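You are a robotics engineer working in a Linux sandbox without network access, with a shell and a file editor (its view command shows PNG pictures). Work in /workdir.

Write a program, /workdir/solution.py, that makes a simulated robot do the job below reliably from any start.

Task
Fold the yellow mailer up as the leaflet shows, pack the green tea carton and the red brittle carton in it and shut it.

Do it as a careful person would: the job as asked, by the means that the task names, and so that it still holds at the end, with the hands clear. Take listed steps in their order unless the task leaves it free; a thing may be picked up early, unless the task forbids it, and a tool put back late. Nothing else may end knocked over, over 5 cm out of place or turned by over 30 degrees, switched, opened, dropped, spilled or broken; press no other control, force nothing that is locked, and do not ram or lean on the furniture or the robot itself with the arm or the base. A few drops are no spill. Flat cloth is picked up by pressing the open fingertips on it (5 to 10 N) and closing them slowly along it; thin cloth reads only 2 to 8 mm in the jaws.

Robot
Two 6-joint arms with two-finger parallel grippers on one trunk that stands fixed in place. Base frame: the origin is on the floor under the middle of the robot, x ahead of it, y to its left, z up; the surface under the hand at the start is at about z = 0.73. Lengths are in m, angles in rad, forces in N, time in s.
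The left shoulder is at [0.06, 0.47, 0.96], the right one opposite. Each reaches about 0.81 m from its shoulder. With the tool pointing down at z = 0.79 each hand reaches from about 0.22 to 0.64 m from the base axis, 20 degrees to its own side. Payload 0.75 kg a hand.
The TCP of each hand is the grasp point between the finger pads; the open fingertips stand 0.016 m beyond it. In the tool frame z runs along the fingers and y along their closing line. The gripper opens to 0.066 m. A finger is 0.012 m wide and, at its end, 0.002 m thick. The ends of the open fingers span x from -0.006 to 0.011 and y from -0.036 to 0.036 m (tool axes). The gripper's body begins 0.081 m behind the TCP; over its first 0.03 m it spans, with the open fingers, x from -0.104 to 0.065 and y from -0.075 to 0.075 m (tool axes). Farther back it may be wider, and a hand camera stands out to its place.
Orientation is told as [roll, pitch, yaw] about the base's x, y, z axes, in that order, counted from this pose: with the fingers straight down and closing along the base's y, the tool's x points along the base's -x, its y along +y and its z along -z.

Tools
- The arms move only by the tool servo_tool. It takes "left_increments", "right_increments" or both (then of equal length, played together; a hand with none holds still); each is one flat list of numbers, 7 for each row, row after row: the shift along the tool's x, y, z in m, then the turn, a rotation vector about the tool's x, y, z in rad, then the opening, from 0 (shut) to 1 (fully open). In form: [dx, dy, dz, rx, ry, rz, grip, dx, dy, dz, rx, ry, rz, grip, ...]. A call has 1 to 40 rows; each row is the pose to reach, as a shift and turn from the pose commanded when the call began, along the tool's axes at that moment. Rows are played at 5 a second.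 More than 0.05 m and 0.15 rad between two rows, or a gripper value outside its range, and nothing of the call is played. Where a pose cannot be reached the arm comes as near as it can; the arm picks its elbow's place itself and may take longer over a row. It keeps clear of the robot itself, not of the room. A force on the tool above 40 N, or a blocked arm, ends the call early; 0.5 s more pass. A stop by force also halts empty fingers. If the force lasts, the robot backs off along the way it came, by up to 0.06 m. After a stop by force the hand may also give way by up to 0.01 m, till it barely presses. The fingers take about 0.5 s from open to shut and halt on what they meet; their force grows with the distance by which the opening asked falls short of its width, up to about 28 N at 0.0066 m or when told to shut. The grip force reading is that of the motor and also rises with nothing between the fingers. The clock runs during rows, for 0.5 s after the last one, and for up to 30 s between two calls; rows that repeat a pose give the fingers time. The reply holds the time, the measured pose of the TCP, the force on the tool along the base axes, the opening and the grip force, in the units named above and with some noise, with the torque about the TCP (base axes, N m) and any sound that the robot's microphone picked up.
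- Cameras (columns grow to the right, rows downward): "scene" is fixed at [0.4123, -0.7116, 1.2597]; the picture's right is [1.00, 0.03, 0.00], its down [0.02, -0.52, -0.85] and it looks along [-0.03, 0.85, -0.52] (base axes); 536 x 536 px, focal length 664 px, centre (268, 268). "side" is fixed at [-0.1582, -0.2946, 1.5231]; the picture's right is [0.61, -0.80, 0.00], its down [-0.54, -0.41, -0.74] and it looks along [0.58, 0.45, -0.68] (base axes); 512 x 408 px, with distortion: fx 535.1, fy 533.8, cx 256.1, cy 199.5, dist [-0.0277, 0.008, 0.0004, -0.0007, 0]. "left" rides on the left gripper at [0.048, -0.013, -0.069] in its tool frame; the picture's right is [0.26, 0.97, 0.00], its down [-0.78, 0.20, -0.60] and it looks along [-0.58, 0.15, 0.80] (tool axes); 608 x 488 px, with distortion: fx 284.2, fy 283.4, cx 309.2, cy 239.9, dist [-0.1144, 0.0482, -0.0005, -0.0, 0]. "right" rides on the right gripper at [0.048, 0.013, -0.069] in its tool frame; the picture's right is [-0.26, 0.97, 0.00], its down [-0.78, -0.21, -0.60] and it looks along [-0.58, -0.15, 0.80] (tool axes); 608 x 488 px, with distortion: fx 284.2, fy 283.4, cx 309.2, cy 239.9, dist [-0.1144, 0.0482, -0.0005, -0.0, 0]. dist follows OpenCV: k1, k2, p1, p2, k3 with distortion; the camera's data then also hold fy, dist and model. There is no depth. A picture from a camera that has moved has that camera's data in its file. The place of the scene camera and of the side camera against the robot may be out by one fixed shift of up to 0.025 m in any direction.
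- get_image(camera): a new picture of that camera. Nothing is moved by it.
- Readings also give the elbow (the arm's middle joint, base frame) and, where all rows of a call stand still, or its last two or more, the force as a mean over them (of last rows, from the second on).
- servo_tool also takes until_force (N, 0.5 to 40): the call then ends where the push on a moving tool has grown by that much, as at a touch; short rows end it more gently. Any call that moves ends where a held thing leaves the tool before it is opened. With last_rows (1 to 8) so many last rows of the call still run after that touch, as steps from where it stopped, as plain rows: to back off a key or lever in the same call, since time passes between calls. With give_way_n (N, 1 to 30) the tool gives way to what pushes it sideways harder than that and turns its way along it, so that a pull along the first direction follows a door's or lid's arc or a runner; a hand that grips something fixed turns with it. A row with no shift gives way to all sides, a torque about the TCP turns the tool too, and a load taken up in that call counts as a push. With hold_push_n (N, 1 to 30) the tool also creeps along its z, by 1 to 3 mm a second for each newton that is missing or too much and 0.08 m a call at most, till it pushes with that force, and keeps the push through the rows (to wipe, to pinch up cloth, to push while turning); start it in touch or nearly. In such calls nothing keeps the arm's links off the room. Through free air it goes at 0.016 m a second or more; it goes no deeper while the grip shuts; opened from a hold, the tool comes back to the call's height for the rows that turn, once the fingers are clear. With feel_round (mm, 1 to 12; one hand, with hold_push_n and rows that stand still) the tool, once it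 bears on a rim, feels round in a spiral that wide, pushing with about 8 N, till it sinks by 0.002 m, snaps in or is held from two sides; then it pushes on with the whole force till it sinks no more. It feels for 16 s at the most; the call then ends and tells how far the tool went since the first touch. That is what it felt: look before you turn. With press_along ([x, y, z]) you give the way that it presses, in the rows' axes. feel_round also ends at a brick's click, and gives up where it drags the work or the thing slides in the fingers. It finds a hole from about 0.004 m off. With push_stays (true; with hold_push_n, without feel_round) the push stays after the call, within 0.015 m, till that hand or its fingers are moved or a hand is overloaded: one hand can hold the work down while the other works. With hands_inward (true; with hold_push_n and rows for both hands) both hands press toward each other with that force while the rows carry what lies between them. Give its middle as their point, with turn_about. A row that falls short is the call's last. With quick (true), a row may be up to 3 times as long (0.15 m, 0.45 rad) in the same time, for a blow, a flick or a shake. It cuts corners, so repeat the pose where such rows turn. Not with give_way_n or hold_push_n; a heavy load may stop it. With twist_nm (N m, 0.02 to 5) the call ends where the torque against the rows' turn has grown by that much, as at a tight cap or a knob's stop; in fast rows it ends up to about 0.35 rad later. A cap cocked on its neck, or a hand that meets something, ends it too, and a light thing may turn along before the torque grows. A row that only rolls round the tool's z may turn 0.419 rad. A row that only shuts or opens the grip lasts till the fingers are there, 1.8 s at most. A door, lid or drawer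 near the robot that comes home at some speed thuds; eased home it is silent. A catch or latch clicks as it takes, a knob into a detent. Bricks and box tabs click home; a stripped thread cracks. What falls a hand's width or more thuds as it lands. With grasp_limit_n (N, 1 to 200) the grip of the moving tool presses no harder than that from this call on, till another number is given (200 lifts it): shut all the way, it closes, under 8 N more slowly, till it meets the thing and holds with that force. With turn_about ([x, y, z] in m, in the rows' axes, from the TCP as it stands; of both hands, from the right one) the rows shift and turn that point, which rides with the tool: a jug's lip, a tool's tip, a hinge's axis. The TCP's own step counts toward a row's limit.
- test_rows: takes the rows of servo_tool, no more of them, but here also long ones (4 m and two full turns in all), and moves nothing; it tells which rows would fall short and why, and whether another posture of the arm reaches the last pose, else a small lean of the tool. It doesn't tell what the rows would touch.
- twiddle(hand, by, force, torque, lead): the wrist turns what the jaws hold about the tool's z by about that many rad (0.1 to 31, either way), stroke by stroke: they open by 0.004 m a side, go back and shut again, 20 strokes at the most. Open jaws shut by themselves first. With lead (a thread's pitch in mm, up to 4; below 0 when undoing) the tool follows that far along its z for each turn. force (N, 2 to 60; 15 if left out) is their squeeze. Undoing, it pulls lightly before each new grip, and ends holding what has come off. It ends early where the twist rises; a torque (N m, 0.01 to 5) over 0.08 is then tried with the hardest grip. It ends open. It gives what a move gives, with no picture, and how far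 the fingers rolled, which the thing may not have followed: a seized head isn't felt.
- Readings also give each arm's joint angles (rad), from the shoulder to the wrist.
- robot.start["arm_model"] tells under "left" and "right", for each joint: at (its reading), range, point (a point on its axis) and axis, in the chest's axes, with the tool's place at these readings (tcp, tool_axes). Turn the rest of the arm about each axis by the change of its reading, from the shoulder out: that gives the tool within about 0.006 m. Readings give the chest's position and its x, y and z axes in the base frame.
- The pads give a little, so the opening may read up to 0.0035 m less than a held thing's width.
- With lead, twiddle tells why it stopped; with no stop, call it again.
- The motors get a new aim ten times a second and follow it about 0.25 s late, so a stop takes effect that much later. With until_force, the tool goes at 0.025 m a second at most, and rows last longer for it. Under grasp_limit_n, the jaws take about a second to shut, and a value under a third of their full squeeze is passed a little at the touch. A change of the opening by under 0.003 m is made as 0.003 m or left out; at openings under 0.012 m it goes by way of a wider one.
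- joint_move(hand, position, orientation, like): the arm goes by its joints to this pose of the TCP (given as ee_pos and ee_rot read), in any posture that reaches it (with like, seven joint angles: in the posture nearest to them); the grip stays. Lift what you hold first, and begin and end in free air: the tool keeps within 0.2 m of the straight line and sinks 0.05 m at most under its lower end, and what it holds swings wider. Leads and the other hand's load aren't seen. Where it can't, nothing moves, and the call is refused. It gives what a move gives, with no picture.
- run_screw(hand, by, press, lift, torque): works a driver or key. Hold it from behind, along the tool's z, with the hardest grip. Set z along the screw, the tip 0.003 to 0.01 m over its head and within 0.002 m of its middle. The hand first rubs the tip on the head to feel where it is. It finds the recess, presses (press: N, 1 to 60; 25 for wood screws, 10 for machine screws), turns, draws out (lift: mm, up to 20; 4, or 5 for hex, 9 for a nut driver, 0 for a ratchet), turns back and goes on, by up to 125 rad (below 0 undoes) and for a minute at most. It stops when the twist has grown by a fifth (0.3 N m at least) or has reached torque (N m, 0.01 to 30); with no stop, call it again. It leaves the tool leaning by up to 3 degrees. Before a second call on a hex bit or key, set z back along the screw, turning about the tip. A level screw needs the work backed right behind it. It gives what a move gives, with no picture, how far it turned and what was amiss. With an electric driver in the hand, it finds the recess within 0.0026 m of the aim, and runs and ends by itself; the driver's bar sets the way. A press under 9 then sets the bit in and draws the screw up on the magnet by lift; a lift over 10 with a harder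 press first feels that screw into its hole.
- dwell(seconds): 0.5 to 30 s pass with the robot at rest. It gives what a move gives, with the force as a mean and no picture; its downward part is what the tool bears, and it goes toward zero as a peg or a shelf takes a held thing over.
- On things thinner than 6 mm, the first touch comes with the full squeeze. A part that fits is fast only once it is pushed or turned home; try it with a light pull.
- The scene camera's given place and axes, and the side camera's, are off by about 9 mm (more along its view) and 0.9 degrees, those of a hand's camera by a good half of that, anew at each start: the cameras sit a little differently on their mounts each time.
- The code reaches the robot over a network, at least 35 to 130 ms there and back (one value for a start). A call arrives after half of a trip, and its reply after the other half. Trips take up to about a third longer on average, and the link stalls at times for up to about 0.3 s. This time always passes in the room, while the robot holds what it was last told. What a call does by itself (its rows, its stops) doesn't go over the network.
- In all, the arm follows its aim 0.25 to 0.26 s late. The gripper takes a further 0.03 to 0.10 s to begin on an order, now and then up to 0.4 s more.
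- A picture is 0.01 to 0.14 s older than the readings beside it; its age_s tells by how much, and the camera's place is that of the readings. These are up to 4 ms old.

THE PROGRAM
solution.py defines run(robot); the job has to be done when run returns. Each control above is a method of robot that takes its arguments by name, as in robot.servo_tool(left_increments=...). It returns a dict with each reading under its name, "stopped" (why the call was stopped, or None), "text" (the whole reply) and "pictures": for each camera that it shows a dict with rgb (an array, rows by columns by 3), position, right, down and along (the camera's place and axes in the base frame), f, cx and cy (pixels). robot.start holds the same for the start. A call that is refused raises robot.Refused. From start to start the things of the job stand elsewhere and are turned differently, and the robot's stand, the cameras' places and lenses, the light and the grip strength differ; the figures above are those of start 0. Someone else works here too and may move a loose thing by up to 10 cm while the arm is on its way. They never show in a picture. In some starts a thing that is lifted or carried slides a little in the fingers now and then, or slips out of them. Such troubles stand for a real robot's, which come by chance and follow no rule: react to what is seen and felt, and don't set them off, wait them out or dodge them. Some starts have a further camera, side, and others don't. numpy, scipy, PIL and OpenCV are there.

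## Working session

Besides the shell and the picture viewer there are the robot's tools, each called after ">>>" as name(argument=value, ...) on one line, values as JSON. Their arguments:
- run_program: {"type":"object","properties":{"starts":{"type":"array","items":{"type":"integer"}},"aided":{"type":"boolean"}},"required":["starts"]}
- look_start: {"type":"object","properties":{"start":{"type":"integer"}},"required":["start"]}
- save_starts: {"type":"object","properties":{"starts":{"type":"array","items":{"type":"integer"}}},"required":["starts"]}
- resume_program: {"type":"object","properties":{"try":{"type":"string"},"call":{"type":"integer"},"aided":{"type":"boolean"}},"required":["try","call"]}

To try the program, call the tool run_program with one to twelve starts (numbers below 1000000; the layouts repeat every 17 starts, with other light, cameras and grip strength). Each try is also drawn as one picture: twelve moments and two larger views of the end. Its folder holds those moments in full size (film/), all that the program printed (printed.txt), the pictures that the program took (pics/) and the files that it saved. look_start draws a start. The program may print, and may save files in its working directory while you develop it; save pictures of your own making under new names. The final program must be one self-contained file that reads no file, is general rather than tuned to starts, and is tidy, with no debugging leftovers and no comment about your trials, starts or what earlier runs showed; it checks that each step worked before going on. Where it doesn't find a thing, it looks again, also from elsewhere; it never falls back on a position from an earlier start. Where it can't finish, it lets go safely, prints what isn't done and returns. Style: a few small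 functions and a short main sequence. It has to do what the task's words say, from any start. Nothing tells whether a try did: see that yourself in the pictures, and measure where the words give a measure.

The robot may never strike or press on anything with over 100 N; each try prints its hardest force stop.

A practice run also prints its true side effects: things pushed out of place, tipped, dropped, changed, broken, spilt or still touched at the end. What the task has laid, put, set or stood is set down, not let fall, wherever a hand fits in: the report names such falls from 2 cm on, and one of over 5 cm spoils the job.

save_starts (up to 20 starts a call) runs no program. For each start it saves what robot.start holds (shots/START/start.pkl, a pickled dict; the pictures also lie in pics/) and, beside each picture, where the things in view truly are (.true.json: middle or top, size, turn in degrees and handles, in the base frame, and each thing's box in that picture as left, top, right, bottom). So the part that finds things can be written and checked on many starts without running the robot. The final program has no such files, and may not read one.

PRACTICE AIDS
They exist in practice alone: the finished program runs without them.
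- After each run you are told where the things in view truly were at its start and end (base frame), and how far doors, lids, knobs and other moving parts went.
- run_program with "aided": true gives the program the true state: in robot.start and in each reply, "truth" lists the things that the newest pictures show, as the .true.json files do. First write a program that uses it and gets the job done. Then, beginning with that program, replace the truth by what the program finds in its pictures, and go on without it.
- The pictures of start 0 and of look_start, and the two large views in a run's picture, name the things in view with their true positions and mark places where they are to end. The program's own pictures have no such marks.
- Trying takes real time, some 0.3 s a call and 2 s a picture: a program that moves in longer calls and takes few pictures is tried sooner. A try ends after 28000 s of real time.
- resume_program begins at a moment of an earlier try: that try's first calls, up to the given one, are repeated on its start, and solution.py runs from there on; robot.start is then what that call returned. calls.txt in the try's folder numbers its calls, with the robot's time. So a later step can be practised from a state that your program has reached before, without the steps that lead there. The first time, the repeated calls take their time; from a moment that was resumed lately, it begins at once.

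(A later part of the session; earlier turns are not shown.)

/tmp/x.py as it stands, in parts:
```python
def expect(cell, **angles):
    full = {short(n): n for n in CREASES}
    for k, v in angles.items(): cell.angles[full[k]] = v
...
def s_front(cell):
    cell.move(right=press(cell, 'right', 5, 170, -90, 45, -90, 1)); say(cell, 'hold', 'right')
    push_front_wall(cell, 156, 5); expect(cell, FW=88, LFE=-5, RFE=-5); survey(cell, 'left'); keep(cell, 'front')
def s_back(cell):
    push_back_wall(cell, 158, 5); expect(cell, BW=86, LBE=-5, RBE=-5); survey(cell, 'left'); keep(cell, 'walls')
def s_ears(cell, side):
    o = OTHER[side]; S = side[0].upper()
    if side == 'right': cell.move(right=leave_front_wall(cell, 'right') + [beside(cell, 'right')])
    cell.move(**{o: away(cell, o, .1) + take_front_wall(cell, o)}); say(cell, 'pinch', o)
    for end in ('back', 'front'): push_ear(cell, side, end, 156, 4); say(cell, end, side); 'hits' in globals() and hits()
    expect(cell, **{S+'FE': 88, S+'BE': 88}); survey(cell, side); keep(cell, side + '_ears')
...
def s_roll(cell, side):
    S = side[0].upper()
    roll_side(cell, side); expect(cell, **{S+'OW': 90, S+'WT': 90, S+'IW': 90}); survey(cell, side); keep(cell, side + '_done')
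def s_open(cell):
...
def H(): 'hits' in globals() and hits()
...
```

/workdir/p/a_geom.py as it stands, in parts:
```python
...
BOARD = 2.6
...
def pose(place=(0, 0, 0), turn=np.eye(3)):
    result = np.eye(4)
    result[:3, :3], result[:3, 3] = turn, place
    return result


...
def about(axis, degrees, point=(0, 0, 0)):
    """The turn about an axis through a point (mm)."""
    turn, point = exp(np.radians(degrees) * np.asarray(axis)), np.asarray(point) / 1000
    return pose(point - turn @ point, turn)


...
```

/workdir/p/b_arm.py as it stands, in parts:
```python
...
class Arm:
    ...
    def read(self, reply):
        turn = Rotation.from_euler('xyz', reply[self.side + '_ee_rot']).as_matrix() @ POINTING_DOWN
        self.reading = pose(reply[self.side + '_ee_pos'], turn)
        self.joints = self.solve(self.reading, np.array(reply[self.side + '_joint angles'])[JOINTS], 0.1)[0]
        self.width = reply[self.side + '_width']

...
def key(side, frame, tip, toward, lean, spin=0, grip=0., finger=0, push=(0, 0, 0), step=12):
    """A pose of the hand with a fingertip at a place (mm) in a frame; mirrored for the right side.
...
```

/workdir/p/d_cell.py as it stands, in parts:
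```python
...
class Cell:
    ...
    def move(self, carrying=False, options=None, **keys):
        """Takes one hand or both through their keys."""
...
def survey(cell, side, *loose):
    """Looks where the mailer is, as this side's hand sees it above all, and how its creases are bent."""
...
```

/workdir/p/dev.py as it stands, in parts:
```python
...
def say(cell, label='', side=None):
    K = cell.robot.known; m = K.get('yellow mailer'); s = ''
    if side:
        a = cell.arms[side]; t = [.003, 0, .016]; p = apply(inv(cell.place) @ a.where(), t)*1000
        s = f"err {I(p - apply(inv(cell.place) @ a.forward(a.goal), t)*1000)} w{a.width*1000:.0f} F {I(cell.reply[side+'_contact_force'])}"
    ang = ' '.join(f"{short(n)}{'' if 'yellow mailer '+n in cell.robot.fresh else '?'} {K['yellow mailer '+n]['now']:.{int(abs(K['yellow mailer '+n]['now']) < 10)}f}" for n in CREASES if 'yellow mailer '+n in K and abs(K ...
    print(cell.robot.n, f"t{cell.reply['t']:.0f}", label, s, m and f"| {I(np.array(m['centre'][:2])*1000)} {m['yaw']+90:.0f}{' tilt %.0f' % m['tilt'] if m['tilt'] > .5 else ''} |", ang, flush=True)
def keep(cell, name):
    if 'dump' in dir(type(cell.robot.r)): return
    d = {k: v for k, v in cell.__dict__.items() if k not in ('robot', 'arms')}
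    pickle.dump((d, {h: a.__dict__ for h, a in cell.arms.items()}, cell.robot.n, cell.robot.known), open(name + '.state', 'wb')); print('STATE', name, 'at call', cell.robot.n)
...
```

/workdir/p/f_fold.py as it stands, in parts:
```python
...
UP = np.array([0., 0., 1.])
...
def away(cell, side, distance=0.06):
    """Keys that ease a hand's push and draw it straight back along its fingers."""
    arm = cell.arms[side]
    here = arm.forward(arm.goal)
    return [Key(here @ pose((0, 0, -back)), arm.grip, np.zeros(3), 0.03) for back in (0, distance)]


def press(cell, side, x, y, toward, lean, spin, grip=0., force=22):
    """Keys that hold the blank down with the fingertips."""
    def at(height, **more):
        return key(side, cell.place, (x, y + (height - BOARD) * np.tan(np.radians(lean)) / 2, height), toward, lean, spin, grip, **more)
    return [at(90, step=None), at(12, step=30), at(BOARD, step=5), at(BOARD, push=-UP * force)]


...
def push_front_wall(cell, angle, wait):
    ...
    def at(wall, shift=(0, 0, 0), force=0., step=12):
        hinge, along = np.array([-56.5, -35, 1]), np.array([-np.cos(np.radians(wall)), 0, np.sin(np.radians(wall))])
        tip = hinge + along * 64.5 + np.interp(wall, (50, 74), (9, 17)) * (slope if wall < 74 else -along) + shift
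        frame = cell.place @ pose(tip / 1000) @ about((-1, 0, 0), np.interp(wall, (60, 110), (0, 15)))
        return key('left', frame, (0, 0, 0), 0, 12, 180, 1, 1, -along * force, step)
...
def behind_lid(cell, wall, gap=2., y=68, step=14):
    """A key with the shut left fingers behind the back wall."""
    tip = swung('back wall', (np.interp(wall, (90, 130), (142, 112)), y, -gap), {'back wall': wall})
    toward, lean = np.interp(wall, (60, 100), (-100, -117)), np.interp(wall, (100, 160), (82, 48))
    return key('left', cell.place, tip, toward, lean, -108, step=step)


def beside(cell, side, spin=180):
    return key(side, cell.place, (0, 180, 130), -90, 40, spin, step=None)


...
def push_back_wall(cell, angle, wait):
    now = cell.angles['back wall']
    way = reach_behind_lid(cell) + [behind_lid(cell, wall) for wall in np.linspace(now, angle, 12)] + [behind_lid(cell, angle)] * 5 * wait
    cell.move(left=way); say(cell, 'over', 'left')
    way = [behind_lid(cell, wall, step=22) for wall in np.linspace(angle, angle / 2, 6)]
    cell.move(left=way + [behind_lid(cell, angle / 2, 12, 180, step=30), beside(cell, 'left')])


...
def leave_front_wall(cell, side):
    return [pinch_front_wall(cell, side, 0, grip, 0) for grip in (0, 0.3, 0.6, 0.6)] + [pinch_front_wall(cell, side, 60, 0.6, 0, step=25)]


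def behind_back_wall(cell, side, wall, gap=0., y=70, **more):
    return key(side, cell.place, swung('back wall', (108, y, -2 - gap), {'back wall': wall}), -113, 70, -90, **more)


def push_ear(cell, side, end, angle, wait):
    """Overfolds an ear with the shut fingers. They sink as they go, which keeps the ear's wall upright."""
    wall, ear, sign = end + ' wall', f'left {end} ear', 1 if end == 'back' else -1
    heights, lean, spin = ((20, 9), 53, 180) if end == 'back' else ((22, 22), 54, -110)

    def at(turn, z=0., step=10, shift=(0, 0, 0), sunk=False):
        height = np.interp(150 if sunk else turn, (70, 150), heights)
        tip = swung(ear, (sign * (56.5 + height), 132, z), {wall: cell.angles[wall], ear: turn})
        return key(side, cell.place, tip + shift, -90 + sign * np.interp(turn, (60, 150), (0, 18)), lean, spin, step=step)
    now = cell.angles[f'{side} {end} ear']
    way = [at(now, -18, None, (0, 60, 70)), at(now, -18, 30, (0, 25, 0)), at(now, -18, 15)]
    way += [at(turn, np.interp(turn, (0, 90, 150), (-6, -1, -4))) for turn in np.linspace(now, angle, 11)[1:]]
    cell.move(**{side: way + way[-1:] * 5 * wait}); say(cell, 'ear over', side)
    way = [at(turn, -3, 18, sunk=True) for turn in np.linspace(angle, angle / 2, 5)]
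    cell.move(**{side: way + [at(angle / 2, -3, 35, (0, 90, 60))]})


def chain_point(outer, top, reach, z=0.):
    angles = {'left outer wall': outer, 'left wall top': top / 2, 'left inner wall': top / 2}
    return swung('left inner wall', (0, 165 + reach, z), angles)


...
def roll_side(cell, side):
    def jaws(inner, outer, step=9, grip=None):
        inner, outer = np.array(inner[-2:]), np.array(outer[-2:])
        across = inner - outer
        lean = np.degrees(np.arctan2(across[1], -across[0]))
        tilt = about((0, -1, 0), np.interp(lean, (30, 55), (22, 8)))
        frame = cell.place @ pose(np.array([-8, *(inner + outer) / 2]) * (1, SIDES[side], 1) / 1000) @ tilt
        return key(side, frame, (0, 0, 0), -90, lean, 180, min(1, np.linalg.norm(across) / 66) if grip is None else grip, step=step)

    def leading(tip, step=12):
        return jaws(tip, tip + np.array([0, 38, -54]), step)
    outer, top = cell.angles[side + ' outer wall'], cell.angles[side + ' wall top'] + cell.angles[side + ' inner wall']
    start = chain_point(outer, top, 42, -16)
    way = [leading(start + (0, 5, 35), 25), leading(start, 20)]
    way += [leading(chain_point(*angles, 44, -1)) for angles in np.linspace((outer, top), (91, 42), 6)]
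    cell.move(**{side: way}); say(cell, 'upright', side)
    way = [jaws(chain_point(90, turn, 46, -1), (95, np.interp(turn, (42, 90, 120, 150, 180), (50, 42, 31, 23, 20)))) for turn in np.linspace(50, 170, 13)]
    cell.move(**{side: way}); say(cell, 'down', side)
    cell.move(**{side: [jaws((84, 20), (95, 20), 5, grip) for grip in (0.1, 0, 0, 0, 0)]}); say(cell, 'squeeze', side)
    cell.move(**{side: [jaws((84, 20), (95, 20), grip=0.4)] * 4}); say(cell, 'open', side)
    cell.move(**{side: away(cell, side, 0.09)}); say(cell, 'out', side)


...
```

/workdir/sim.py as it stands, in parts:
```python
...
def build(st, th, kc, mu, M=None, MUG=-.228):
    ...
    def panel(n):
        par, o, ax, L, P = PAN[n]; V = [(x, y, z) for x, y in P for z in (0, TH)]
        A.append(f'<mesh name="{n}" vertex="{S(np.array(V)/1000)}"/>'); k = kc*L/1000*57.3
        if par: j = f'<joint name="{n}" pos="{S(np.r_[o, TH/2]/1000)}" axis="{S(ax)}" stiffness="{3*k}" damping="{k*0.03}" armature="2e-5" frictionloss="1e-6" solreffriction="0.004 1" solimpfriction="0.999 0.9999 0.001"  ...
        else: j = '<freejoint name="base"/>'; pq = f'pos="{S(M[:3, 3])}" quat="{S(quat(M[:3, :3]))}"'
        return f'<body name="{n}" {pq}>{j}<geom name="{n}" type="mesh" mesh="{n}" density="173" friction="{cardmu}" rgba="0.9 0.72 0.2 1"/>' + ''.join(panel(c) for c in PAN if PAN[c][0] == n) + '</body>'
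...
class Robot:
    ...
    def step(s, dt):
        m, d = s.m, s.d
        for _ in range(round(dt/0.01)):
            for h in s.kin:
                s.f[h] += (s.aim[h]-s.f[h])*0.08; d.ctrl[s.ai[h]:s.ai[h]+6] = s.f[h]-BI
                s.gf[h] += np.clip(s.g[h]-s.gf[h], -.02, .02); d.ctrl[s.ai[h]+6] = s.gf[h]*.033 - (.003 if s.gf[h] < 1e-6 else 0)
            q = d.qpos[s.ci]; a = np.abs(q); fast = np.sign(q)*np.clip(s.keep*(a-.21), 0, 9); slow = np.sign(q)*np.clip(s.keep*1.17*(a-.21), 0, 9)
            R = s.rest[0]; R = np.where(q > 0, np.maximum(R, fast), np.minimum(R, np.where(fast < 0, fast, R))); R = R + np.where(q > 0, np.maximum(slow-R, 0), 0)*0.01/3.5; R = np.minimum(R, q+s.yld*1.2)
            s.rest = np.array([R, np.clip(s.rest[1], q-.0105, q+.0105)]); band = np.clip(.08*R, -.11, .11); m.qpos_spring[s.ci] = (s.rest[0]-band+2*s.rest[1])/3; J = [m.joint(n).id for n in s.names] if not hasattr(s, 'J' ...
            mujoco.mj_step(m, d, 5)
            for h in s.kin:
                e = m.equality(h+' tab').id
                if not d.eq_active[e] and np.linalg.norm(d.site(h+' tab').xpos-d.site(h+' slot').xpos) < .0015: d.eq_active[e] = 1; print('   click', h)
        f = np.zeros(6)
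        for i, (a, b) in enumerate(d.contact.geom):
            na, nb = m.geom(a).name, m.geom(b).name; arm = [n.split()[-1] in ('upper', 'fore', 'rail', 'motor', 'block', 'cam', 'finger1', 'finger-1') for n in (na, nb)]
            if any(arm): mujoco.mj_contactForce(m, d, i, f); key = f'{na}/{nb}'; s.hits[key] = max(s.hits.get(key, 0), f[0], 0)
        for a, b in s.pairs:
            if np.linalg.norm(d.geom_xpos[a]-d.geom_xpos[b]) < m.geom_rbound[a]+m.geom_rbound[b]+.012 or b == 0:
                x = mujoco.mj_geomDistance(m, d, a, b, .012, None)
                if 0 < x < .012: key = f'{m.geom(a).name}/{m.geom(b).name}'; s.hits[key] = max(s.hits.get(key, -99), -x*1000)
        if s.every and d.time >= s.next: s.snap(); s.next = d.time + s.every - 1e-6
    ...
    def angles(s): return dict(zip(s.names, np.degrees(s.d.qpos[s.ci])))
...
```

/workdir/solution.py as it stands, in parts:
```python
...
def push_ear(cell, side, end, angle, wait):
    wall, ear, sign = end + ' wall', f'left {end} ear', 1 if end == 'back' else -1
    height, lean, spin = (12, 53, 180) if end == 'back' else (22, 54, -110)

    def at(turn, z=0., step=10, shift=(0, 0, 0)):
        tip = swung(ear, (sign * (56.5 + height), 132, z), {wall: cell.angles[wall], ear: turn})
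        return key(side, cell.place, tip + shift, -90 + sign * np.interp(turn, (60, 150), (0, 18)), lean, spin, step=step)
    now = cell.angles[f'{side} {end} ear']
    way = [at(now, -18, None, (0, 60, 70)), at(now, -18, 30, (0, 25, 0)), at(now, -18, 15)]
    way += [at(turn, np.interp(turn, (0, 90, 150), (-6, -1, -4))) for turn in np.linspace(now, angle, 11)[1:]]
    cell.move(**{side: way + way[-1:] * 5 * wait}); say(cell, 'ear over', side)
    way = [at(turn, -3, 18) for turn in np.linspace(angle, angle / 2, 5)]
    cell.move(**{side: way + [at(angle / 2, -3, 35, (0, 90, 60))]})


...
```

```bash
cd /workdir && sed -i 's/-90 + sign \* np.interp(turn, (60, 150), (0, 18)), lean, spin, step=step)/-90 + sign * np.interp(turn, (60, 150), (0, 14 if end == '"'back'"' else 5)), lean, spin, step=step)/; s/np.interp(wall, (90, 130), (142, 112))/np.interp(wall, (50, 90, 130), (152, 142, 112))/' p/f_fold.py
python3 - <<'E'
s=open('p/x13.py').read()
s=s.replace("push_ear(cell, side, end, 156, 4)","push_ear(cell, side, end, 152, 4)").replace("push_back_wall(cell, 158, 5)","push_back_wall(cell, 166, 7)")
s=s.replace("""    push_front_wall(cell, 156, 5); expect(cell, FW=88, LFE=-5, RFE=-5); survey(cell, 'left'); keep(cell, 'front')""","""    for angle in (156, 162):
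        push_front_wall(cell, angle, 5); expect(cell, FW=86, LFE=-5, RFE=-5); survey(cell, 'left')
        if cell.angles['front wall'] >= 85: break
        cell.move(right=away(cell, 'right', .03) + press(cell, 'right', 5, 170, -90, 45, -90, 1)[1:])
    keep(cell, 'front')""")
open('p/x13.py','w').write(s)
s=open('p/x14.py').read()
open('p/x14.py','w').write(s[s.index('def H()'):])
E
cat p/x13.py p/x14.py > /tmp/x.py
python3 rep.py /tmp/x.py "setup(place=(.375,.124,0), BW=50, LLW=15); cell.move(left=[beside(cell,'left')], right=[beside(cell,'right')]); go(cell); save('both')" 2>&1 | cut -c1-200; ./mkp p/x13.py p/x14.py
```

```text
5 t20 tilted err 0,1,-1 w2 F -12,3,6 | 362,127 -1 tilt 43 | FW 43 BW 51 lid -5.5 LLW -21
12   SEE 153 0.73 371,120,1 moved -4,-4,1 vs 0,-1,0 FW 14
   HITS FW/r.f 12 LLW/l.f 45 r.rail/ROW ~6mm r.rail/RWT ~10mm
13 t36 hold err 1,0,4 w66 F -11,-12,37 | 373,124 1 | FW 16 BW 42 LLW 1.0
15 t49 over err -1,-5,8 w66 F -13,11,16 | 379,126 -0 | FW 147 LFE -6.2 RFE -6.8
20   SEE 113 0.63 379,125,0 moved 8,5,-2 vs 0,-1,0 LFE -1
23 t66 over err 1,-4,11 w66 F -15,15,21 | 387,130 -2 | FW 151 LFE -11 RFE -12
28   SEE 80 0.57 388,129,-2 moved 9,4,-2 vs 0,-1,0 LFE -1 RFE -5(-1)
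   HITS RIW/r.f 9 FW/l.f 20
Traceback (most recent call last):
  File "/workdir/rep.py", line 30, in <module>
    try: exec(sys.argv[2])
         ~~~~^^^^^^^^^^^^^
  File "<string>", line 1, in <module>
  File "/tmp/x.py", line 53, in go
    s_crease(cell); H(); s_front(cell); H(); s_back(cell); H()
                                             ~~~~~~^^^^^^
  File "/tmp/x.py", line 19, in s_back
    push_back_wall(cell, 166, 7); expect(cell, BW=86, LBE=-5, RBE=-5); survey(cell, 'left'); keep(cell, 'walls')
    ~~~~~~~~~~~~~~^^^^^^^^^^^^^^
  File "/workdir/p/f_fold.py", line 139, in push_back_wall
    cell.move(left=way); say(cell, 'over', 'left')
    ~~~~~~~~~^^^^^^^^^^
  File "/workdir/p/d_cell.py", line 24, in move
    routes = {side: self.arms[side].route(way) for side, way in keys.items()}
                    ~~~~~~~~~~~~~~~~~~~~~^^^^^
  File "/workdir/p/b_arm.py", line 96, in route
    raise Trouble(f'the {self.side} hand cannot reach {key.pose[:3, 3].round(3)}')
Trouble: the left hand cannot reach [0.5 0.3 0.8]
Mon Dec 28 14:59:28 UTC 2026
```

```bash
cd /workdir && sed -i 's/band = np.clip(.08\*R, -.11, .11)/band = np.clip(.14*(R-.8), 0, .11)/' sim.py && sed -i 's/np.interp(wall, (50, 90, 130), (152, 142, 112))/np.interp(wall, (90, 130), (144, 112))/' p/f_fold.py
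python3 - <<'E'
s=open('p/x13.py').read()
s=s.replace("""    cell.move(right=press(cell, 'right', 5, 170, -90, 45, -90, 1)); say(cell, 'hold', 'right')
""","""    cell.move(right=press(cell, 'right', 30, 55, -100, 45, -90)); say(cell, 'hold', 'right')
""").replace("""        cell.move(right=away(cell, 'right', .03) + press(cell, 'right', 5, 170, -90, 45, -90, 1)[1:])
""","").replace("def s_back(cell):\n","def s_back(cell):\n    cell.move(right=away(cell, 'right', .12) + press(cell, 'right', 5, 170, -90, 45, -90, 1)); say(cell, 'hold', 'right')\n")
open('p/x13.py','w').write(s)
E
cat p/x13.py p/x14.py > /tmp/x.py
python3 rep.py /tmp/x.py "setup(place=(.375,.124,0), BW=50, LLW=15); cell.move(left=[beside(cell,'left')], right=[beside(cell,'right')]); go(cell); save('both')" 2>&1 | cut -c1-200; ./mkp p/x13.py p/x14.py
```

```text
5 t20 tilted err 0,0,-1 w2 F -13,2,6 | 362,127 -1 tilt 44 | FW 43 BW 50 lid -5.8 LLW -21
12   SEE 156 0.73 371,119,2 moved -4,-5,2 vs 0,-1,0 
   HITS FW/r.f 13 LLW/l.f 45 r.rail/ROW ~6mm r.rail/RWT ~10mm
13 t36 hold err 1,0,4 w-2 F -17,-20,34 | 372,122 2 | FW 18 BW 44 lid -3.4 LLW 1.0
15 t49 over err -3,-6,8 w66 F -16,13,16 | 375,121 2 | FW 147 LFE -6.8 RFE -8.0
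20   SEE 108 0.63 376,120,2 moved 5,1,0 vs 1,-1,0 
22 t63 over err -2,-5,10 w66 F -16,15,21 | 380,118 3 | FW 151 LFE -12 RFE -13
27   SEE 69 0.55 381,118,2 moved 5,-3,0 vs 0,-1,0 
   HITS r.rail/RLW ~4mm base/r.f 17 FW/l.f 21 l.rail/r.block ~3mm l.cam/r.block 32 l.f/r.block ~5mm
28 t70 hold err 1,0,4 w66 F -11,-12,36 | 381,120 2 | FW 91 LFE -1.1 RFE -1.5 RIW 1.9
31 t90 over err 9,-3,14 w-2 F 11,1,7 | 379,122 3 | FW 89 BW 149 lid 1.5 LBE -8.2 RBE -7.2
36   SEE 137 0.60 377,122,4 moved -4,5,2 vs 0,-1,0 
   HITS base/r.f 12 l.f/r.block ~8mm r.rail/RLW ~9mm RIW/r.f 15 l.cam/table ~2mm l.rail/leaflet ~11mm LLW/l.f 1 LBE/l.f 1 BW/l.f 9 lid/l.f 0
37 t102 pinch err -1,-1,-1 w2 F -2,-5,19 | 377,122 3 | BW 83 LBE -1.1 RBE -1.1
39 t113 ear over err -1,0,0 w-2 F -8,7,14 | 377,122 3 | BW 90 LBE 151
40 t115 back err 0,0,0 w-2 F 11,-2,-11 | 377,122 3 | BW 87 LBE 90
   HITS RIW/r.f 8 r.cam/mugs ~8mm FW/r.f 14 LBE/l.f 3 l.rail/LLW 0 l.cam/LFE ~6mm l.rail/LIW ~8mm l.rail/LWT ~10mm l.rail/table ~11mm
42 t128 ear over err 3,2,-1 w-2 F 4,3,8 | 377,122 3 | LFE 145
43 t130 front err 0,0,0 w-2 F 10,-2,-12 | 377,122 3 | LFE 85
   HITS FW/r.f 28 LFE/l.f 2 l.rail/LLW ~12mm
47   SEE 134 0.63 377,121,3 moved 0,-2,0 vs 0,-1,0 LFE 83
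49 t135 lifted err 0,0,0 w66 F -8,3,12 | 376,77 5 tilt 7 | FW 86 BW 83 lid -0.5
50 t137 down err 0,0,0 w66 F -8,3,12 | 381,116 1 | LOW 6.5 LWT 5.1 LIW 4.8
51 t145 up err 2,0,1 w66 F -9,7,10 | 384,115 1 | LFE 88 LOW 81 LWT 36 LIW 26
56   SEE 84 0.55 384,115,1 moved 7,-6,-2 vs 0,0,0 FW 84(87) BW 82 LOW 48(43) LWT 8(16)
   HITS FW/r.f 29 LIW/l.f 2
57 t151 upright err 1,1,1 w66 F -9,7,12 | 385,115 1 | LOW 85 LWT 30 LIW 23
58 t156 down err 3,0,3 w19 F -6,11,13 | 386,114 0 | LOW 88 LWT 85 LIW 82
   click left
59 t158 squeeze err 4,1,4 w8 F -6,11,14 | 387,114 0 | LWT 91 LIW 90
60 t159 open err 1,-1,1 w26 F -4,7,8 | 386,114 1 | 
61 t161 out err 0,0,0 w26 F 9,-10,-7 | 386,114 1 | 
65   SEE 90 0.57 386,116,1 moved 2,2,0 vs 0,2,0 LFE 85(89)
   HITS FW/r.f 31 LIW/l.f 29 LOW/l.f 29
67 t173 pinch err 0,0,1 w2 F -1,-1,22 | 387,115 1 | FW 90
69 t184 ear over err 0,0,0 w-2 F -10,-14,10 | 387,115 1 | BW 87 RBE 151
70 t186 back err 0,0,0 w-2 F 10,9,-8 | 387,115 1 | RBE 90
   HITS FW/r.f 26 FW/l.f 27 r.rail/red brittle carton ~5mm RBE/r.f 3 r.rail/RLW ~6mm r.cam/RFE ~5mm r.rail/RIW ~8mm r.rail/RWT ~10mm r.block/RLW ~11mm r.rail/table ~11mm
72 t199 ear over err 5,-4,-1 w-2 F -8,-14,8 | 388,116 1 | RFE 145
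73 t201 front err 0,0,0 w-2 F 9,9,-9 | 388,116 1 | RFE 86
   HITS FW/l.f 26 RFE/r.f 3
77   SEE 108 0.62 388,116,1 moved 2,0,1 vs 0,0,0 FW 89 BW 85 LFE 84(89) LOW 86(89)
79 t206 lifted err 0,0,0 w66 F -9,-9,9 | 383,156 -1 tilt 5 | 
80 t208 down err 0,0,0 w66 F -9,-9,8 | 389,118 2 | ROW 7.3 RWT 4.9 RIW 4.4
81 t216 up err 2,-1,1 w66 F -10,-15,6 | 393,117 3 | FW 87 RFE 89 ROW 90 RWT 28 RIW 18
86   SEE 84 0.56 393,115,3 moved 5,-1,2 vs 0,-2,0 LFE 82(89) RWT 8(12)
   HITS FW/l.f 28 LWT/l.f 3 RIW/r.f 2
87 t222 upright err 2,-1,1 w66 F -10,-13,7 | 393,117 3 | ROW 82 RWT 31 RIW 24
88 t226 down err 5,1,5 w19 F -8,-20,7 | 394,116 3 | ROW 88 RWT 84 RIW 83
   click right
89 t228 squeeze err 5,0,6 w8 F -8,-18,8 | 394,116 3 | RWT 90 RIW 91
90 t229 open err 2,1,2 w26 F -5,-12,5 | 394,116 3 | 
91 t231 out err 0,0,0 w26 F 10,20,-3 | 394,116 3 | 
95   SEE 119 0.57 394,114,3 moved 1,-1,0 vs 0,-2,0 TF 4(-0) LFE 82(89) LIW 83(89) RFE 81(89) RBE 81(89) RWT 94(90)
   HITS FW/l.f 28 r.rail/mugs ~12mm RIW/r.f 31 ROW/r.f 30 r.block/lid ~11mm r.block/TF ~11mm
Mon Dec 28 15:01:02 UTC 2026
```

```bash
cd /workdir && sed -i "s/press(cell, 'right', 30, 55, -100, 45, -90)/press(cell, 'right', 28, 75, -95, 47, -90)/" p/x13.py && sed -i 's/np.array(\[-56.5, -35, 1\])/np.array([-56.5, -15, 1])/' p/f_fold.py
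cat p/x13.py p/x14.py > /tmp/x.py
python3 rep.py /tmp/x.py "setup(place=(.375,.124,0), BW=50, FW=12); cell.move(left=[beside(cell,'left')], right=[beside(cell,'right')]); r.film(1.5); s_front(cell); sheet.update(k=12, views=[(-150,35),(180,10)])" 2>&1 | cut -c1-200; ./mkp p/x13.py p/x14.py
```

```text
2 t8 hold err 1,1,4 w-2 F -14,-17,35 | 376,126 0 | FW 12 BW 45 lid -2.1
4 t24 over err 0,-5,8 w66 F -13,10,17 | 380,126 -0 | FW 148 LFE -9.4 RFE -8.6
9   SEE 95 0.63 380,125,0 moved 5,1,0 vs 0,-1,0 RFE -5(-1)
   HITS base/r.f 13 FW/l.f 14
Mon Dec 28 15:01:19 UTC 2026
```

>>> resume_program(try="033_start9", call=98, aided=true)

```text
start 9: the program ran to its end; ended at 399 s after 89 calls; force stops 0; side effects: gift box front is still touched; gift box left inner is still touched; picture: runs/037_start9/film.png
truly, at the start (base frame, m): yellow mailer middle [0.336, 0.109, 0.731], turned -79.0 degrees; green tea carton middle [0.443, 0.508, 0.739], turned 117.0 degrees; yellow mailer inside top [0.34, 0.11, 0.733], turned -79.0 degrees; red brittle carton middle [0.402, -0.184, 0.738], turned 43.0 degrees; yellow mailer right front ear middle [0.272, -0.02, 0.731], turned to -0.0 degrees (shut 90.0, open 0.0); yellow mailer right outer wall middle [0.361, -0.014, 0.731], turned to -0.0 degrees (shut 90.0, open 0.0); yellow mailer front wall middle [0.249, 0.093, 0.731], turned to 0.0 degrees (shut 90.0, open 0.0); yellow mailer right wall top middle [0.367, -0.049, 0.731], turned to 0.0 degrees (shut 90.0, open 0.0); yellow mailer right inner wall middle [0.374, -0.084, 0.731], turned to 0.0 degrees (shut 90.0, open 0.0); yellow mailer right back ear middle [0.444, 0.013, 0.731], turned to 0.0 degrees (shut 90.0, open 0.0); yellow mailer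 back wall middle [0.424, 0.127, 0.731], turned to -0.0 degrees (shut 90.0, open 0.0); yellow mailer left front ear middle [0.228, 0.206, 0.731], turned to -0.0 degrees (shut 90.0, open 0.0); yellow mailer left inner wall middle [0.299, 0.303, 0.731], turned to 0.0 degrees (shut 90.0, open 0.0); yellow mailer left outer wall middle [0.312, 0.233, 0.731], turned to -0.0 degrees (shut 90.0, open 0.0); yellow mailer left wall top middle [0.305, 0.268, 0.731], turned to 0.0 degrees (shut 90.0, open 0.0); yellow mailer right lid wing middle [0.53, 0.039, 0.731], turned to 0.0 degrees (shut 90.0, open 0.0)
truly, at the end (base frame, m): yellow mailer middle [0.353, 0.125, 0.732], turned -88.0 degrees; green tea carton middle [0.443, 0.508, 0.739], turned 117.0 degrees; yellow mailer inside top [0.357, 0.125, 0.733], turned -88.0 degrees; red brittle carton middle [0.557, -0.129, 0.738], turned 0.0 degrees; yellow mailer front wall middle [0.296, 0.124, 0.764], turned to 89.2 degrees (shut 90.0, open 0.0); yellow mailer left front ear middle [0.318, 0.216, 0.763], turned to 86.0 degrees (shut 90.0, open 0.0); yellow mailer right inner wall middle [0.356, 0.014, 0.808], turned to 62.0 degrees (shut 90.0, open 0.0); yellow mailer right front ear middle [0.323, 0.033, 0.763], turned to 85.9 degrees (shut 90.0, open 0.0); yellow mailer right wall top middle [0.356, -0.01, 0.785], turned to 29.5 degrees (shut 90.0, open 0.0); yellow mailer left inner wall middle [0.349, 0.246, 0.792], turned to 77.8 degrees (shut 90.0, open 0.0); yellow mailer left outer wall middle [0.349, 0.245, 0.751], turned to 35.7 degrees (shut 90.0, open 0.0); yellow mailer right outer wall middle [0.356, 0.011, 0.757], turned to 50.3 degrees (shut 90.0, open 0.0); yellow mailer left back ear middle [0.392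, 0.217, 0.769], turned to 88.9 degrees (shut 90.0, open 0.0); yellow mailer right back ear middle [0.397, 0.034, 0.769], turned to 84.1 degrees (shut 90.0, open 0.0); yellow mailer right lid wing middle [0.449, 0.022, 0.846], turned to 0.0 degrees (shut 90.0, open 0.0); yellow mailer back wall middle [0.419, 0.127, 0.763], turned to 72.4 degrees (shut 90.0, open 0.0)
truly, parts that move: yellow mailer right front ear turns from 90 (shut) to 0 (open) degrees: -0 at the start, -40.5 to 143.8 on the way, 85.9 at the end; yellow mailer right outer wall turns from 90 (shut) to 0 (open) degrees: -0 at the start, -0 to 90.4 on the way, 50.3 at the end; yellow mailer front wall turns from 90 (shut) to 0 (open) degrees: 0 at the start, 0 to 150.1 on the way, 89.2 at the end; yellow mailer right wall top turns from 90 (shut) to 0 (open) degrees: 0 at the start, -0.4 to 40.5 on the way, 29.5 at the end; yellow mailer right inner wall turns from 90 (shut) to 0 (open) degrees: 0 at the start, 0 to 110.5 on the way, 62 at the end; yellow mailer right back ear turns from 90 (shut) to 0 (open) degrees: 0 at the start, -7.6 to 145.9 on the way, 84.1 at the end; yellow mailer back wall turns from 90 (shut) to 0 (open) degrees: -0 at the start, -0 to 139.9 on the way, 72.4 at the end; yellow mailer left front ear turns from 90 (shut) to 0 (open) degrees: -0 at the start, -40.5 to 148.6 on the way, 86 at the end
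```

```bash
cd /workdir; cat runs/037_start9/log.txt | cut -c1-200
```

```text
102 t187 tilted err 0,0,-2 w2 F -8,2,0 | 364,129 -1 tilt 43 | FW 43 BW 55 LLW -24 ROW 2.4
109   SEE 215 0.76 376,121,0 moved -7,-2,1 vs 3,-3,0 FW 14 BW 47
STATE creased at call 109
110 t204 hold err 0,3,4 w0 F -3,-3,26 | 373,124 0 | FW 14 BW 48 LLW? 0.1
112 t218 over err -5,-3,5 w66 F -9,8,12 | 373,124 0 | FW 150 LFE -40 RFE -40 ROW 0.0
117   SEE 148 0.65 377,122,0 moved 1,0,0 vs 4,-2,0 LFE -5(-18) RFE -5(-18)
STATE front at call 117
118 t224 hold err 0,5,4 w66 F -1,-2,24 | 373,124 0 | FW 87 LFE -18 RFE -18
121 t245 over err 12,0,14 w0 F 6,1,6 | 365,125 3 | BW 140 LBE -7.6 RBE -7.6
126   SEE 149 0.64 368,123,3 moved -10,1,3 vs 4,-2,0 BW 80(140) LFE -5(-18) RFE -5(-18) RBE -1
STATE walls at call 126
127 t258 pinch err -2,1,2 w2 F -2,0,14 | 362,125 3 | FW 89 BW 80 LBE -0.8 RBE -0.8
129 t269 ear over err 1,-1,2 w0 F -4,4,4 | 362,125 3 | BW 73 LBE 155
130 t271 back err 3,-2,2 w0 F 5,0,-6 | 362,125 3 | LBE 90
132 t284 ear over err 3,0,0 w0 F 2,1,1 | 368,119 1 | LFE 149
133 t286 front err 2,-2,2 w0 F 5,0,-5 | 368,119 1 | LFE 86
137   SEE 105 0.54 372,118,1 moved 4,-5,-2 vs 4,-1,0 FW 90 BW 73 RFE -6(-18)
STATE left_ears at call 137
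139 t292 lifted err 3,-2,3 w66 F -3,2,5 | 369,78 1 tilt 6 | ROW 2.3 RWT 2.1
140 t295 down err 3,-2,2 w66 F -4,1,4 | 366,117 1 | LOW 9.0 LWT 4.5 LIW 4.0
141 t302 up err 2,2,1 w66 F -5,6,4 | 366,117 1 | LFE 90 LBE 92 LOW 90 LWT 25 LIW 12
146   SEE 113 0.57 369,116,1 moved -3,-1,0 vs 3,-1,0 LWT 5(10) LIW 5(1) RFE -7(-18)
STATE left_raised at call 146
147 t310 upright err 2,2,0 w66 F -5,5,4 | 366,117 1 | LWT 27
148 t316 down err 8,-8,14 w28 F -6,6,18 | 366,117 0 | LBE 89 LWT 40 LIW 110
149 t317 squeeze err 8,-11,15 w27 F -2,2,16 | 366,117 0 | 
TEXT 150 ["left hand out of reach, approached as far as the arm can: row 1 (row 1: the arm can't take that pose from this posture; short by 0.0 m and 0.052 rad)"]
OUT OF REACH
150 t319 open err 8,-12,15 w27 F 0,1,2 | 367,117 0 | 
TEXT 151 ['stopped in row 5 (left hand): the held thing left the tool; the commanded pose is now the measured one']
152 t322 out err 0,1,-1 w26 F -4,6,1 | 357,125 3 | LFE 86 LOW 50 LWT 31 LIW 64 ROW 0.3
156   SEE 86 0.58 361,121,3 moved -7,5,3 vs 4,-4,0 LFE 92(86) LOW 97(50) LWT 87(31) LIW 87(64) RFE -7(-18)
STATE left_done at call 156
158 t336 pinch err 0,0,0 w2 F 0,-1,10 | 359,127 4 | LOW 40 LWT 36 LIW 79
160 t347 ear over err -2,3,2 w0 F -5,-6,4 | 359,127 4 | RBE 146
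161 t349 back err 0,0,1 w0 F 6,5,-6 | 359,127 4 | RBE 84
163 t362 ear over err 3,0,3 w0 F -3,-6,3 | 359,128 4 | RFE 144
164 t364 front err -1,2,3 w0 F 5,5,-6 | 359,128 4 | RFE 83
168   SEE 112 0.56 362,127,4 moved 1,5,1 vs 3,-1,0 LFE 92(86) LOW 97(40) LWT 85(36) LIW 86(79) RFE 82 RBE 82
STATE right_ears at call 168
170 t370 lifted err -1,3,4 w66 F -5,-6,4 | 356,171 4 tilt 8 | FW 85
171 t373 down err -1,3,3 w66 F -4,-4,3 | 359,133 5 | FW 90 LOW 38 ROW 8.8 RWT 4.4 RIW 3.9
172 t380 up err 4,-4,3 w66 F -5,-10,3 | 359,133 5 | RFE 90 RBE 92 ROW 90 RWT 19 RIW 12
177   SEE 49 0.45 363,132,5 moved 1,5,1 vs 4,-1,0 LFE 89(86) LOW 97(38) LWT 82(36) LIW 84(78) RBE 82(92)
STATE right_raised at call 177
178 t388 upright err 2,-3,1 w66 F -7,-9,3 | 359,133 5 | RWT 26
179 t392 down err 10,4,21 w27 F -3,-11,12 | 359,133 5 | RWT 40 RIW 106
180 t394 squeeze err 10,7,22 w26 F -1,-4,12 | 359,133 5 | RBE 89 RWT 38 RIW 110
181 t396 open err 6,9,18 w30 F -2,-7,8 | 359,132 4 | RWT 36
TEXT 182 ['stopped in row 5 (right hand): the held thing left the tool; the commanded pose is now the measured one']
183 t399 out err 0,0,-1 w27 F 5,12,-3 | 353,125 2 | LOW 36 RFE 86 RBE 84 ROW 50 RWT 30 RIW 62
187   SEE 55 0.43 357,124,2 moved -6,-8,-3 vs 4,-1,0 LOW 97(36) LWT 85(36) LIW 90(78) ROW 95(50) RWT 90(30) RIW 90(62)
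STATE right_done at call 187
```

```bash
cd /workdir
python3 - <<'E'
s=open('p/f_fold.py').read()
old=s[s.index("def behind_back_wall"):s.index("def push_ear")]
new='''def pinch_back_wall(cell, side, wall, back=0., grip=0., force=0., **more):
    frame = cell.place @ about((0, -1, 0), wall - 90, (56.5, 0, BOARD / 2))
    held = key(side, frame, (56.5, 74, 49), -90, 68, -90, grip, push=-UP * force, **more)
    return held._replace(pose=held.pose @ pose((0, 0, -back / 1000)))


def take_back_wall(cell, side):
    """Keys that pinch the back wall past its flat ear and stand it upright."""
    now = cell.angles['back wall']
    way = [pinch_back_wall(cell, side, now, 85, 0.8, step=None), pinch_back_wall(cell, side, now, 0, 0.8, step=20)]
    way += [pinch_back_wall(cell, side, now, 0, grip) for grip in (0.4, 0, 0, 0)]
    return way + [pinch_back_wall(cell, side, wall, force=12) for wall in np.linspace(now, 91, 4)]


def leave_back_wall(cell, side):
    return [pinch_back_wall(cell, side, 90, 0, grip) for grip in (0, 0.3, 0.7, 0.7)] + [pinch_back_wall(cell, side, 90, 85, 0.7, step=25)]


'''
s=s.replace(old,new)
s=s.replace("""    heights, lean, spin = ((20, 9), 53, 180) if end == 'back' else ((22, 22), 54, -110)

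    def at(turn, z=0., step=10, shift=(0, 0, 0), sunk=False):
        height = np.interp(150 if sunk else turn, (70, 150), heights)
""","""    height, lean, spin = (12, 53, 180) if end == 'back' else (22, 54, -110)

    def at(turn, z=0., step=10, shift=(0, 0, 0)):
""").replace(", 18, sunk=True)",", 18)").replace("""    \"\"\"Overfolds an ear with the shut fingers. They sink as they go, which keeps the ear's wall upright.\"\"\"
""","")
open('p/f_fold.py','w').write(s)
s=open('p/x13.py').read()
s=s.replace("""    roll_side(cell, side); expect""","""    if side == 'left':
        cell.move(right=leave_front_wall(cell, 'right') + [beside(cell, 'right', -90)]); survey(cell, 'right', 'back wall')
        cell.move(right=take_back_wall(cell, 'right')); say(cell, 'back held', 'right'); H()
    roll_side(cell, side); expect""")
s=s.replace("cell.move(right=leave_front_wall(cell, 'right') + [beside(cell, 'right')])\n    cell.move(**{o","cell.move(right=leave_back_wall(cell, 'right') + [beside(cell, 'right')]); say(cell, 'let go')\n    cell.move(**{o")
s=s.replace("push_back_wall(cell, 166, 7)","push_back_wall(cell, 156, 5)")
open('p/x13.py','w').write(s)
E
cat p/x13.py p/x14.py > /tmp/x.py
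python3 rep.py /tmp/x.py "setup(place=(.375,.124,0), BW=73, FW=87, LFE=88, LBE=88, LOW=48, LWT=8, LIW=2); cell.move(left=[beside(cell,'left')], right=take_front_wall(cell,'right')); save('raised'); roll_side(cell,'left'); hits(); load('raised'); r.film(2); s_roll(cell,'left'); H(); r.every=None; s_ears(cell,'right'); s_raise(cell,'right'); s_roll(cell,'right'); sheet.update(k=12, views=[(-150,35),(180,10)])" 2>&1 | cut -c1-200; ./mkp p/x13.py p/x14.py
```

```text
2 t10 upright err 1,1,1 w66 F -9,6,12 | 379,122 -1 | FW 90 BW 68 LFE 89 LBE 88 LOW 82 LWT 30 LIW 25
3 t16 down err 2,-3,5 w19 F -8,11,15 | 381,121 -2 | LOW 88 LWT 59 LIW 107
4 t18 squeeze err 5,-2,5 w7 F -2,5,12 | 384,121 -1 | FW 88 LIW 121
5 t19 open err 4,-6,5 w27 F -2,5,10 | 384,121 -1 | BW 66 LWT 55 LIW 109
6 t20 out err 0,0,0 w26 F 10,-10,-7 | 383,121 -0 | FW 90 LOW 50 LWT 33 LIW 66
   HITS FW/r.f 30 LIW/l.f 44 LOW/l.f 44 FW/l.f 4
5   SEE 145 0.60 376,121,-1 moved 1,-3,-1 vs 0,-2,0 
6 t15 back held err 0,0,0 w2 F 14,10,2 | 376,124 -1 | FW 88 BW 91 LOW 47 LWT 7.9 LIW 1.9
   HITS FW/r.f 26 BW/r.f 31
7 t19 upright err 0,1,0 w66 F -9,6,11 | 376,124 -0 | LOW 90 LWT 26 LIW 19
8 t24 down err 9,3,7 w19 F -7,16,18 | 378,124 -1 | lid -2.0 LWT 81 LIW 85
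   click left
9 t26 squeeze err 10,4,9 w9 F -8,17,20 | 379,124 -2 tilt 1 | LWT 86 LIW 96
10 t27 open err 10,4,9 w26 F -8,16,20 | 379,124 -2 | LIW 92
11 t29 out err 0,0,0 w26 F 9,-10,-7 | 374,121 2 tilt 1 | lid 1.0
15   SEE 23 0.37 374,124,2 moved -2,3,2 vs 0,2,0 BW 75(90) LBE 84(89)
   HITS BW/r.f 31 LIW/l.f 32 LOW/l.f 33 l.block/TF 4 l.block/lid 22 l.block/LLW ~6mm RBE/r.f 3
16 t34 let go  | 373,123 2 | BW 81 LWT 88
17 t41 pinch err 0,0,1 w2 F -1,-1,23 | 377,124 3 | 
19 t52 ear over err 1,-1,0 w-2 F -10,-15,10 | 377,124 3 | RBE 148
20 t54 back err 0,0,0 w-2 F 10,9,-8 | 377,124 3 | RBE 87
   HITS BW/r.f 15 RLW/r.f 0 FW/l.f 29 r.rail/table ~7mm RBE/r.f 3 r.cam/RFE ~11mm
22 t67 ear over err 6,-4,-1 w-2 F -8,-14,8 | 377,125 3 | RFE 145
23 t69 front err 0,0,0 w-2 F 9,9,-9 | 377,125 3 | RFE 85
   HITS FW/l.f 29 RFE/r.f 2
27   SEE 101 0.62 377,124,3 moved 3,0,1 vs 0,-1,0 BW 81 LBE 84(89) LOW 88 LWT 92(88) LIW 87(92)
29 t74 lifted err 0,0,0 w66 F -9,-9,9 | 371,165 1 tilt 5 | 
30 t77 down err 0,0,-1 w66 F -9,-9,8 | 380,127 5 | ROW 7.1 RWT 4.8 RIW 4.3
31 t84 up err 1,1,2 w66 F -10,-14,6 | 385,125 5 | ROW 57 RWT 51 RIW 47
36   SEE 37 0.44 382,124,5 moved 5,0,2 vs -2,-1,0 LBE 84(89) LWT 95(88) ROW 53(37) RWT 6(24) RIW 5(22)
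37 t90 upright err 4,-3,0 w66 F -10,-14,7 | 383,126 5 | RFE 88 ROW 80 RWT 31 RIW 28
38 t94 down err 3,2,5 w19 F -8,-21,7 | 381,126 4 | ROW 88 RWT 85 RIW 82
   click right
39 t96 squeeze err 4,1,5 w8 F -8,-20,8 | 381,126 4 | RWT 89 RIW 92
40 t97 open err 2,1,2 w26 F -5,-14,5 | 381,126 4 | 
41 t99 out err 0,0,0 w26 F 10,20,-3 | 381,126 4 | 
45   SEE 112 0.59 381,126,4 moved -1,2,0 vs 0,0,0 LBE 84(89) LWT 99(88) LIW 87(91) RBE 79(89)
   HITS FW/l.f 30 LWT/l.f 3 RIW/r.f 28 RWT/r.f 4 ROW/r.f 29
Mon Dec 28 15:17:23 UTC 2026
```

```bash
cd /workdir && sed -i 's/range="{-.1 if n == LID else -1.5} 3.02"/range="{-.1 if n == LID else -1.5} {1.92 if "inner" in n else 3.02}"/' sim.py && python3 - <<'E'
s=open('p/f_fold.py').read()
s=s.replace("return way + [pinch_back_wall(cell, side, wall, force=12) for wall in np.linspace(now, 91, 4)]","return way + [pinch_back_wall(cell, side, wall) for wall in np.linspace(now, 87, 4)] + [pinch_back_wall(cell, side, 87, force=12)]")
s=s.replace("pinch_back_wall(cell, side, 90, 0, grip) for grip in (0, 0.3, 0.7, 0.7)] + [pinch_back_wall(cell, side, 90, 85","pinch_back_wall(cell, side, 86, 0, grip) for grip in (0, 0.3, 0.7, 0.7)] + [pinch_back_wall(cell, side, 86, 85")
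s=s.replace("np.interp(lean, (30, 55), (22, 8))","np.interp(lean, (35, 55), (25, 8))").replace("np.array([-8, *(inner","np.array([-7, *(inner").replace("(50, 42, 31, 23, 20)","(50, 42, 31, 25, 23)").replace("(84, 20), (95, 20)","(84, 23), (95, 23)").replace("chain_point(90, turn, 46, -1)","chain_point(90, turn, 44, -1)")
open('p/f_fold.py','w').write(s)
s=open('p/x13.py').read()
s=s.replace("push_ear(cell, side, end, 152, 4)","push_ear(cell, side, end, 155 if end == 'back' else 158, 4)")
open('p/x13.py','w').write(s)
E
cat p/x13.py p/x14.py > /tmp/x.py
python3 rep.py /tmp/x.py "load('raised'); r.film(2); s_roll(cell,'left'); H(); r.every=None; s_ears(cell,'right'); s_raise(cell,'right'); s_roll(cell,'right'); sheet.update(k=12, views=[(-150,35),(180,10)])" 2>&1 | cut -c1-200; ./mkp p/x13.py p/x14.py
```

```text
5   SEE 145 0.60 376,121,-1 moved 1,-3,-1 vs 0,-2,0 
6 t14 back held err 0,0,-1 w2 F 15,10,2 | 374,122 1 | FW 85 BW 86 LFE 88 LBE 88 LOW 47 LWT 7.9 LIW 1.9
   HITS FW/r.f 26 BW/r.f 30
7 t18 upright err 1,1,0 w66 F -9,6,11 | 373,121 2 | LOW 88 LWT 26 LIW 19
   HITS BW/r.f 15 LIW/l.f 1
Traceback (most recent call last):
  File "/workdir/rep.py", line 30, in <module>
    try: exec(sys.argv[2])
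         ~~~~^^^^^^^^^^^^^
  File "<string>", line 1, in <module>
  File "/tmp/x.py", line 34, in s_roll
    roll_side(cell, side); expect(cell, **{S+'OW': 90, S+'WT': 90, S+'IW': 90}); survey(cell, side); keep(cell, side + '_done')
    ~~~~~~~~~^^^^^^^^^^^^
  File "/workdir/p/f_fold.py", line 232, in roll_side
    cell.move(**{side: way}); say(cell, 'down', side)
    ~~~~~~~~~^^^^^^^^^^^^^^^
  File "/workdir/p/d_cell.py", line 24, in move
    routes = {side: self.arms[side].route(way) for side, way in keys.items()}
                    ~~~~~~~~~~~~~~~~~~~~~^^^^^
  File "/workdir/p/b_arm.py", line 96, in route
    raise Trouble(f'the {self.side} hand cannot reach {key.pose[:3, 3].round(3)}')
Trouble: the left hand cannot reach [0.4 0.2 0.8]
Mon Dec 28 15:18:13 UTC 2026
```

```bash
cd /workdir && python3 rep.py /tmp/x.py "
load('raised')
print(np.degrees(cell.arms['left'].limits))
for side in SIDES:
  for place in ((.375,.12),(.40,.12),(.375,.08)):
    for t in (15,22,28):
      out=[]
      for lean,tip in ((55,(110,90)),(45,(80,75)),(25,(70,54)),(15,(72,38)),(0,(90,23))):
        frame = on_table(*place,0) @ pose(np.array([-8,tip[0]*SIDES[side],tip[1]])/1000) @ about((0,-1,0),t)
        out.append(ghost(cell, side, key(side, frame,(0,0,0),-90,lean,180)).split('N')[-1])
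      print(side[0], place, t, *out)
"
```

```text
[[-173.9 -102.9    3.1 -173.9 -103.9 -173.9]
 [ 173.9   68.9  176.9  173.9  124.9  173.9]]
l (0.375, 0.12) 15 [13,22,135,96,50,-80] [23,20,133,99,36,-73] [36,19,127,60,14,-23] [41,22,123,8,14,32] [46,26,117,-23,28,65]
l (0.375, 0.12) 22 [14,22,138,104,50,-93] [25,20,136,113,35,-90] [39,19,131,105,7,-70] [44,21,127,-34,6,74] [49,25,121,-43,24,87]
l (0.375, 0.12) 28 [14,22,140,111,51,-104] [26,20,139,125,37,-105] [41,19,134,-14,-10,49] [46,21,130,-103,9,144] [51,26,124,-63,24,108]
l (0.4, 0.12) 15 [12,24,130,93,51,-76] [22,23,128,94,36,-68] [34,22,123,53,16,-19] [38,24,119,10,16,27] [43,28,113,-21,29,61]
l (0.4, 0.12) 22 [12,24,133,100,50,-89] [23,22,131,107,35,-85] [36,21,127,86,8,-52] [41,23,123,-17,8,55] [46,27,117,-40,25,81]
l (0.4, 0.12) 28 [13,24,135,107,51,-99] [24,22,134,120,36,-100] [38,21,130,-30,-8,62] [43,23,126,-93,7,130] [48,27,121,-60,24,102]
l (0.375, 0.08) 15 [20,23,132,102,47,-79] [30,22,129,103,32,-70] [41,22,122,47,13,-6] [46,25,117,0,17,43] [50,30,110,-22,32,67]
l (0.375, 0.08) 22 [21,23,135,111,47,-92] [32,22,132,118,32,-89] [44,21,125,81,4,-41] [49,24,121,-32,11,76] [53,29,114,-38,29,85]
l (0.375, 0.08) 28 [22,23,138,119,48,-103] X [46,21,128,8,-7,32] [51,25,124,-79,11,123] [55,29,117,-55,28,103]
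r (0.375, 0.12) 15 [47,35,106,113,29,-64] [53,38,96,84,16,-31] [59,43,80,2,28,54] [61,49,70,-8,41,64] [63,57,56,-15,62,69]
r (0.375, 0.12) 22 X [55,37,99,109,12,-59] [61,42,83,-14,22,68] [63,47,74,-20,37,74] [65,55,61,-24,57,77]
r (0.375, 0.12) 28 X [56,37,101,-37,-11,84] [63,42,86,-34,20,85] [65,47,77,-33,34,86] [67,54,64,-32,55,85]
r (0.4, 0.12) 15 [45,37,101,106,30,-58] [50,40,91,76,19,-24] [56,46,75,4,31,50] [59,51,65,-7,44,61] [61,60,49,-14,64,66]
r (0.4, 0.12) 22 [46,36,104,119,28,-75] [52,39,95,96,13,-47] [59,44,79,-10,24,61] [61,50,70,-18,38,70] [63,57,56,-23,59,74]
r (0.4, 0.12) 28 X [54,39,97,-53,-11,99] [60,44,82,-28,20,77] [63,49,73,-30,35,81] [65,56,60,-31,55,81]
r (0.375, 0.08) 15 [43,32,113,114,33,-68] [50,34,104,95,19,-45] [56,38,90,6,23,48] [59,43,82,-8,35,62] [61,49,71,-16,54,70]
r (0.375, 0.08) 22 X [51,33,107,120,16,-72] [59,37,94,-14,17,66] [61,42,86,-22,30,75] [64,48,75,-26,50,79]
r (0.375, 0.08) 28 X [53,33,109,-35,-16,80] [61,37,97,-41,14,92] [63,41,89,-38,28,90] [66,47,78,-35,48,88]
```

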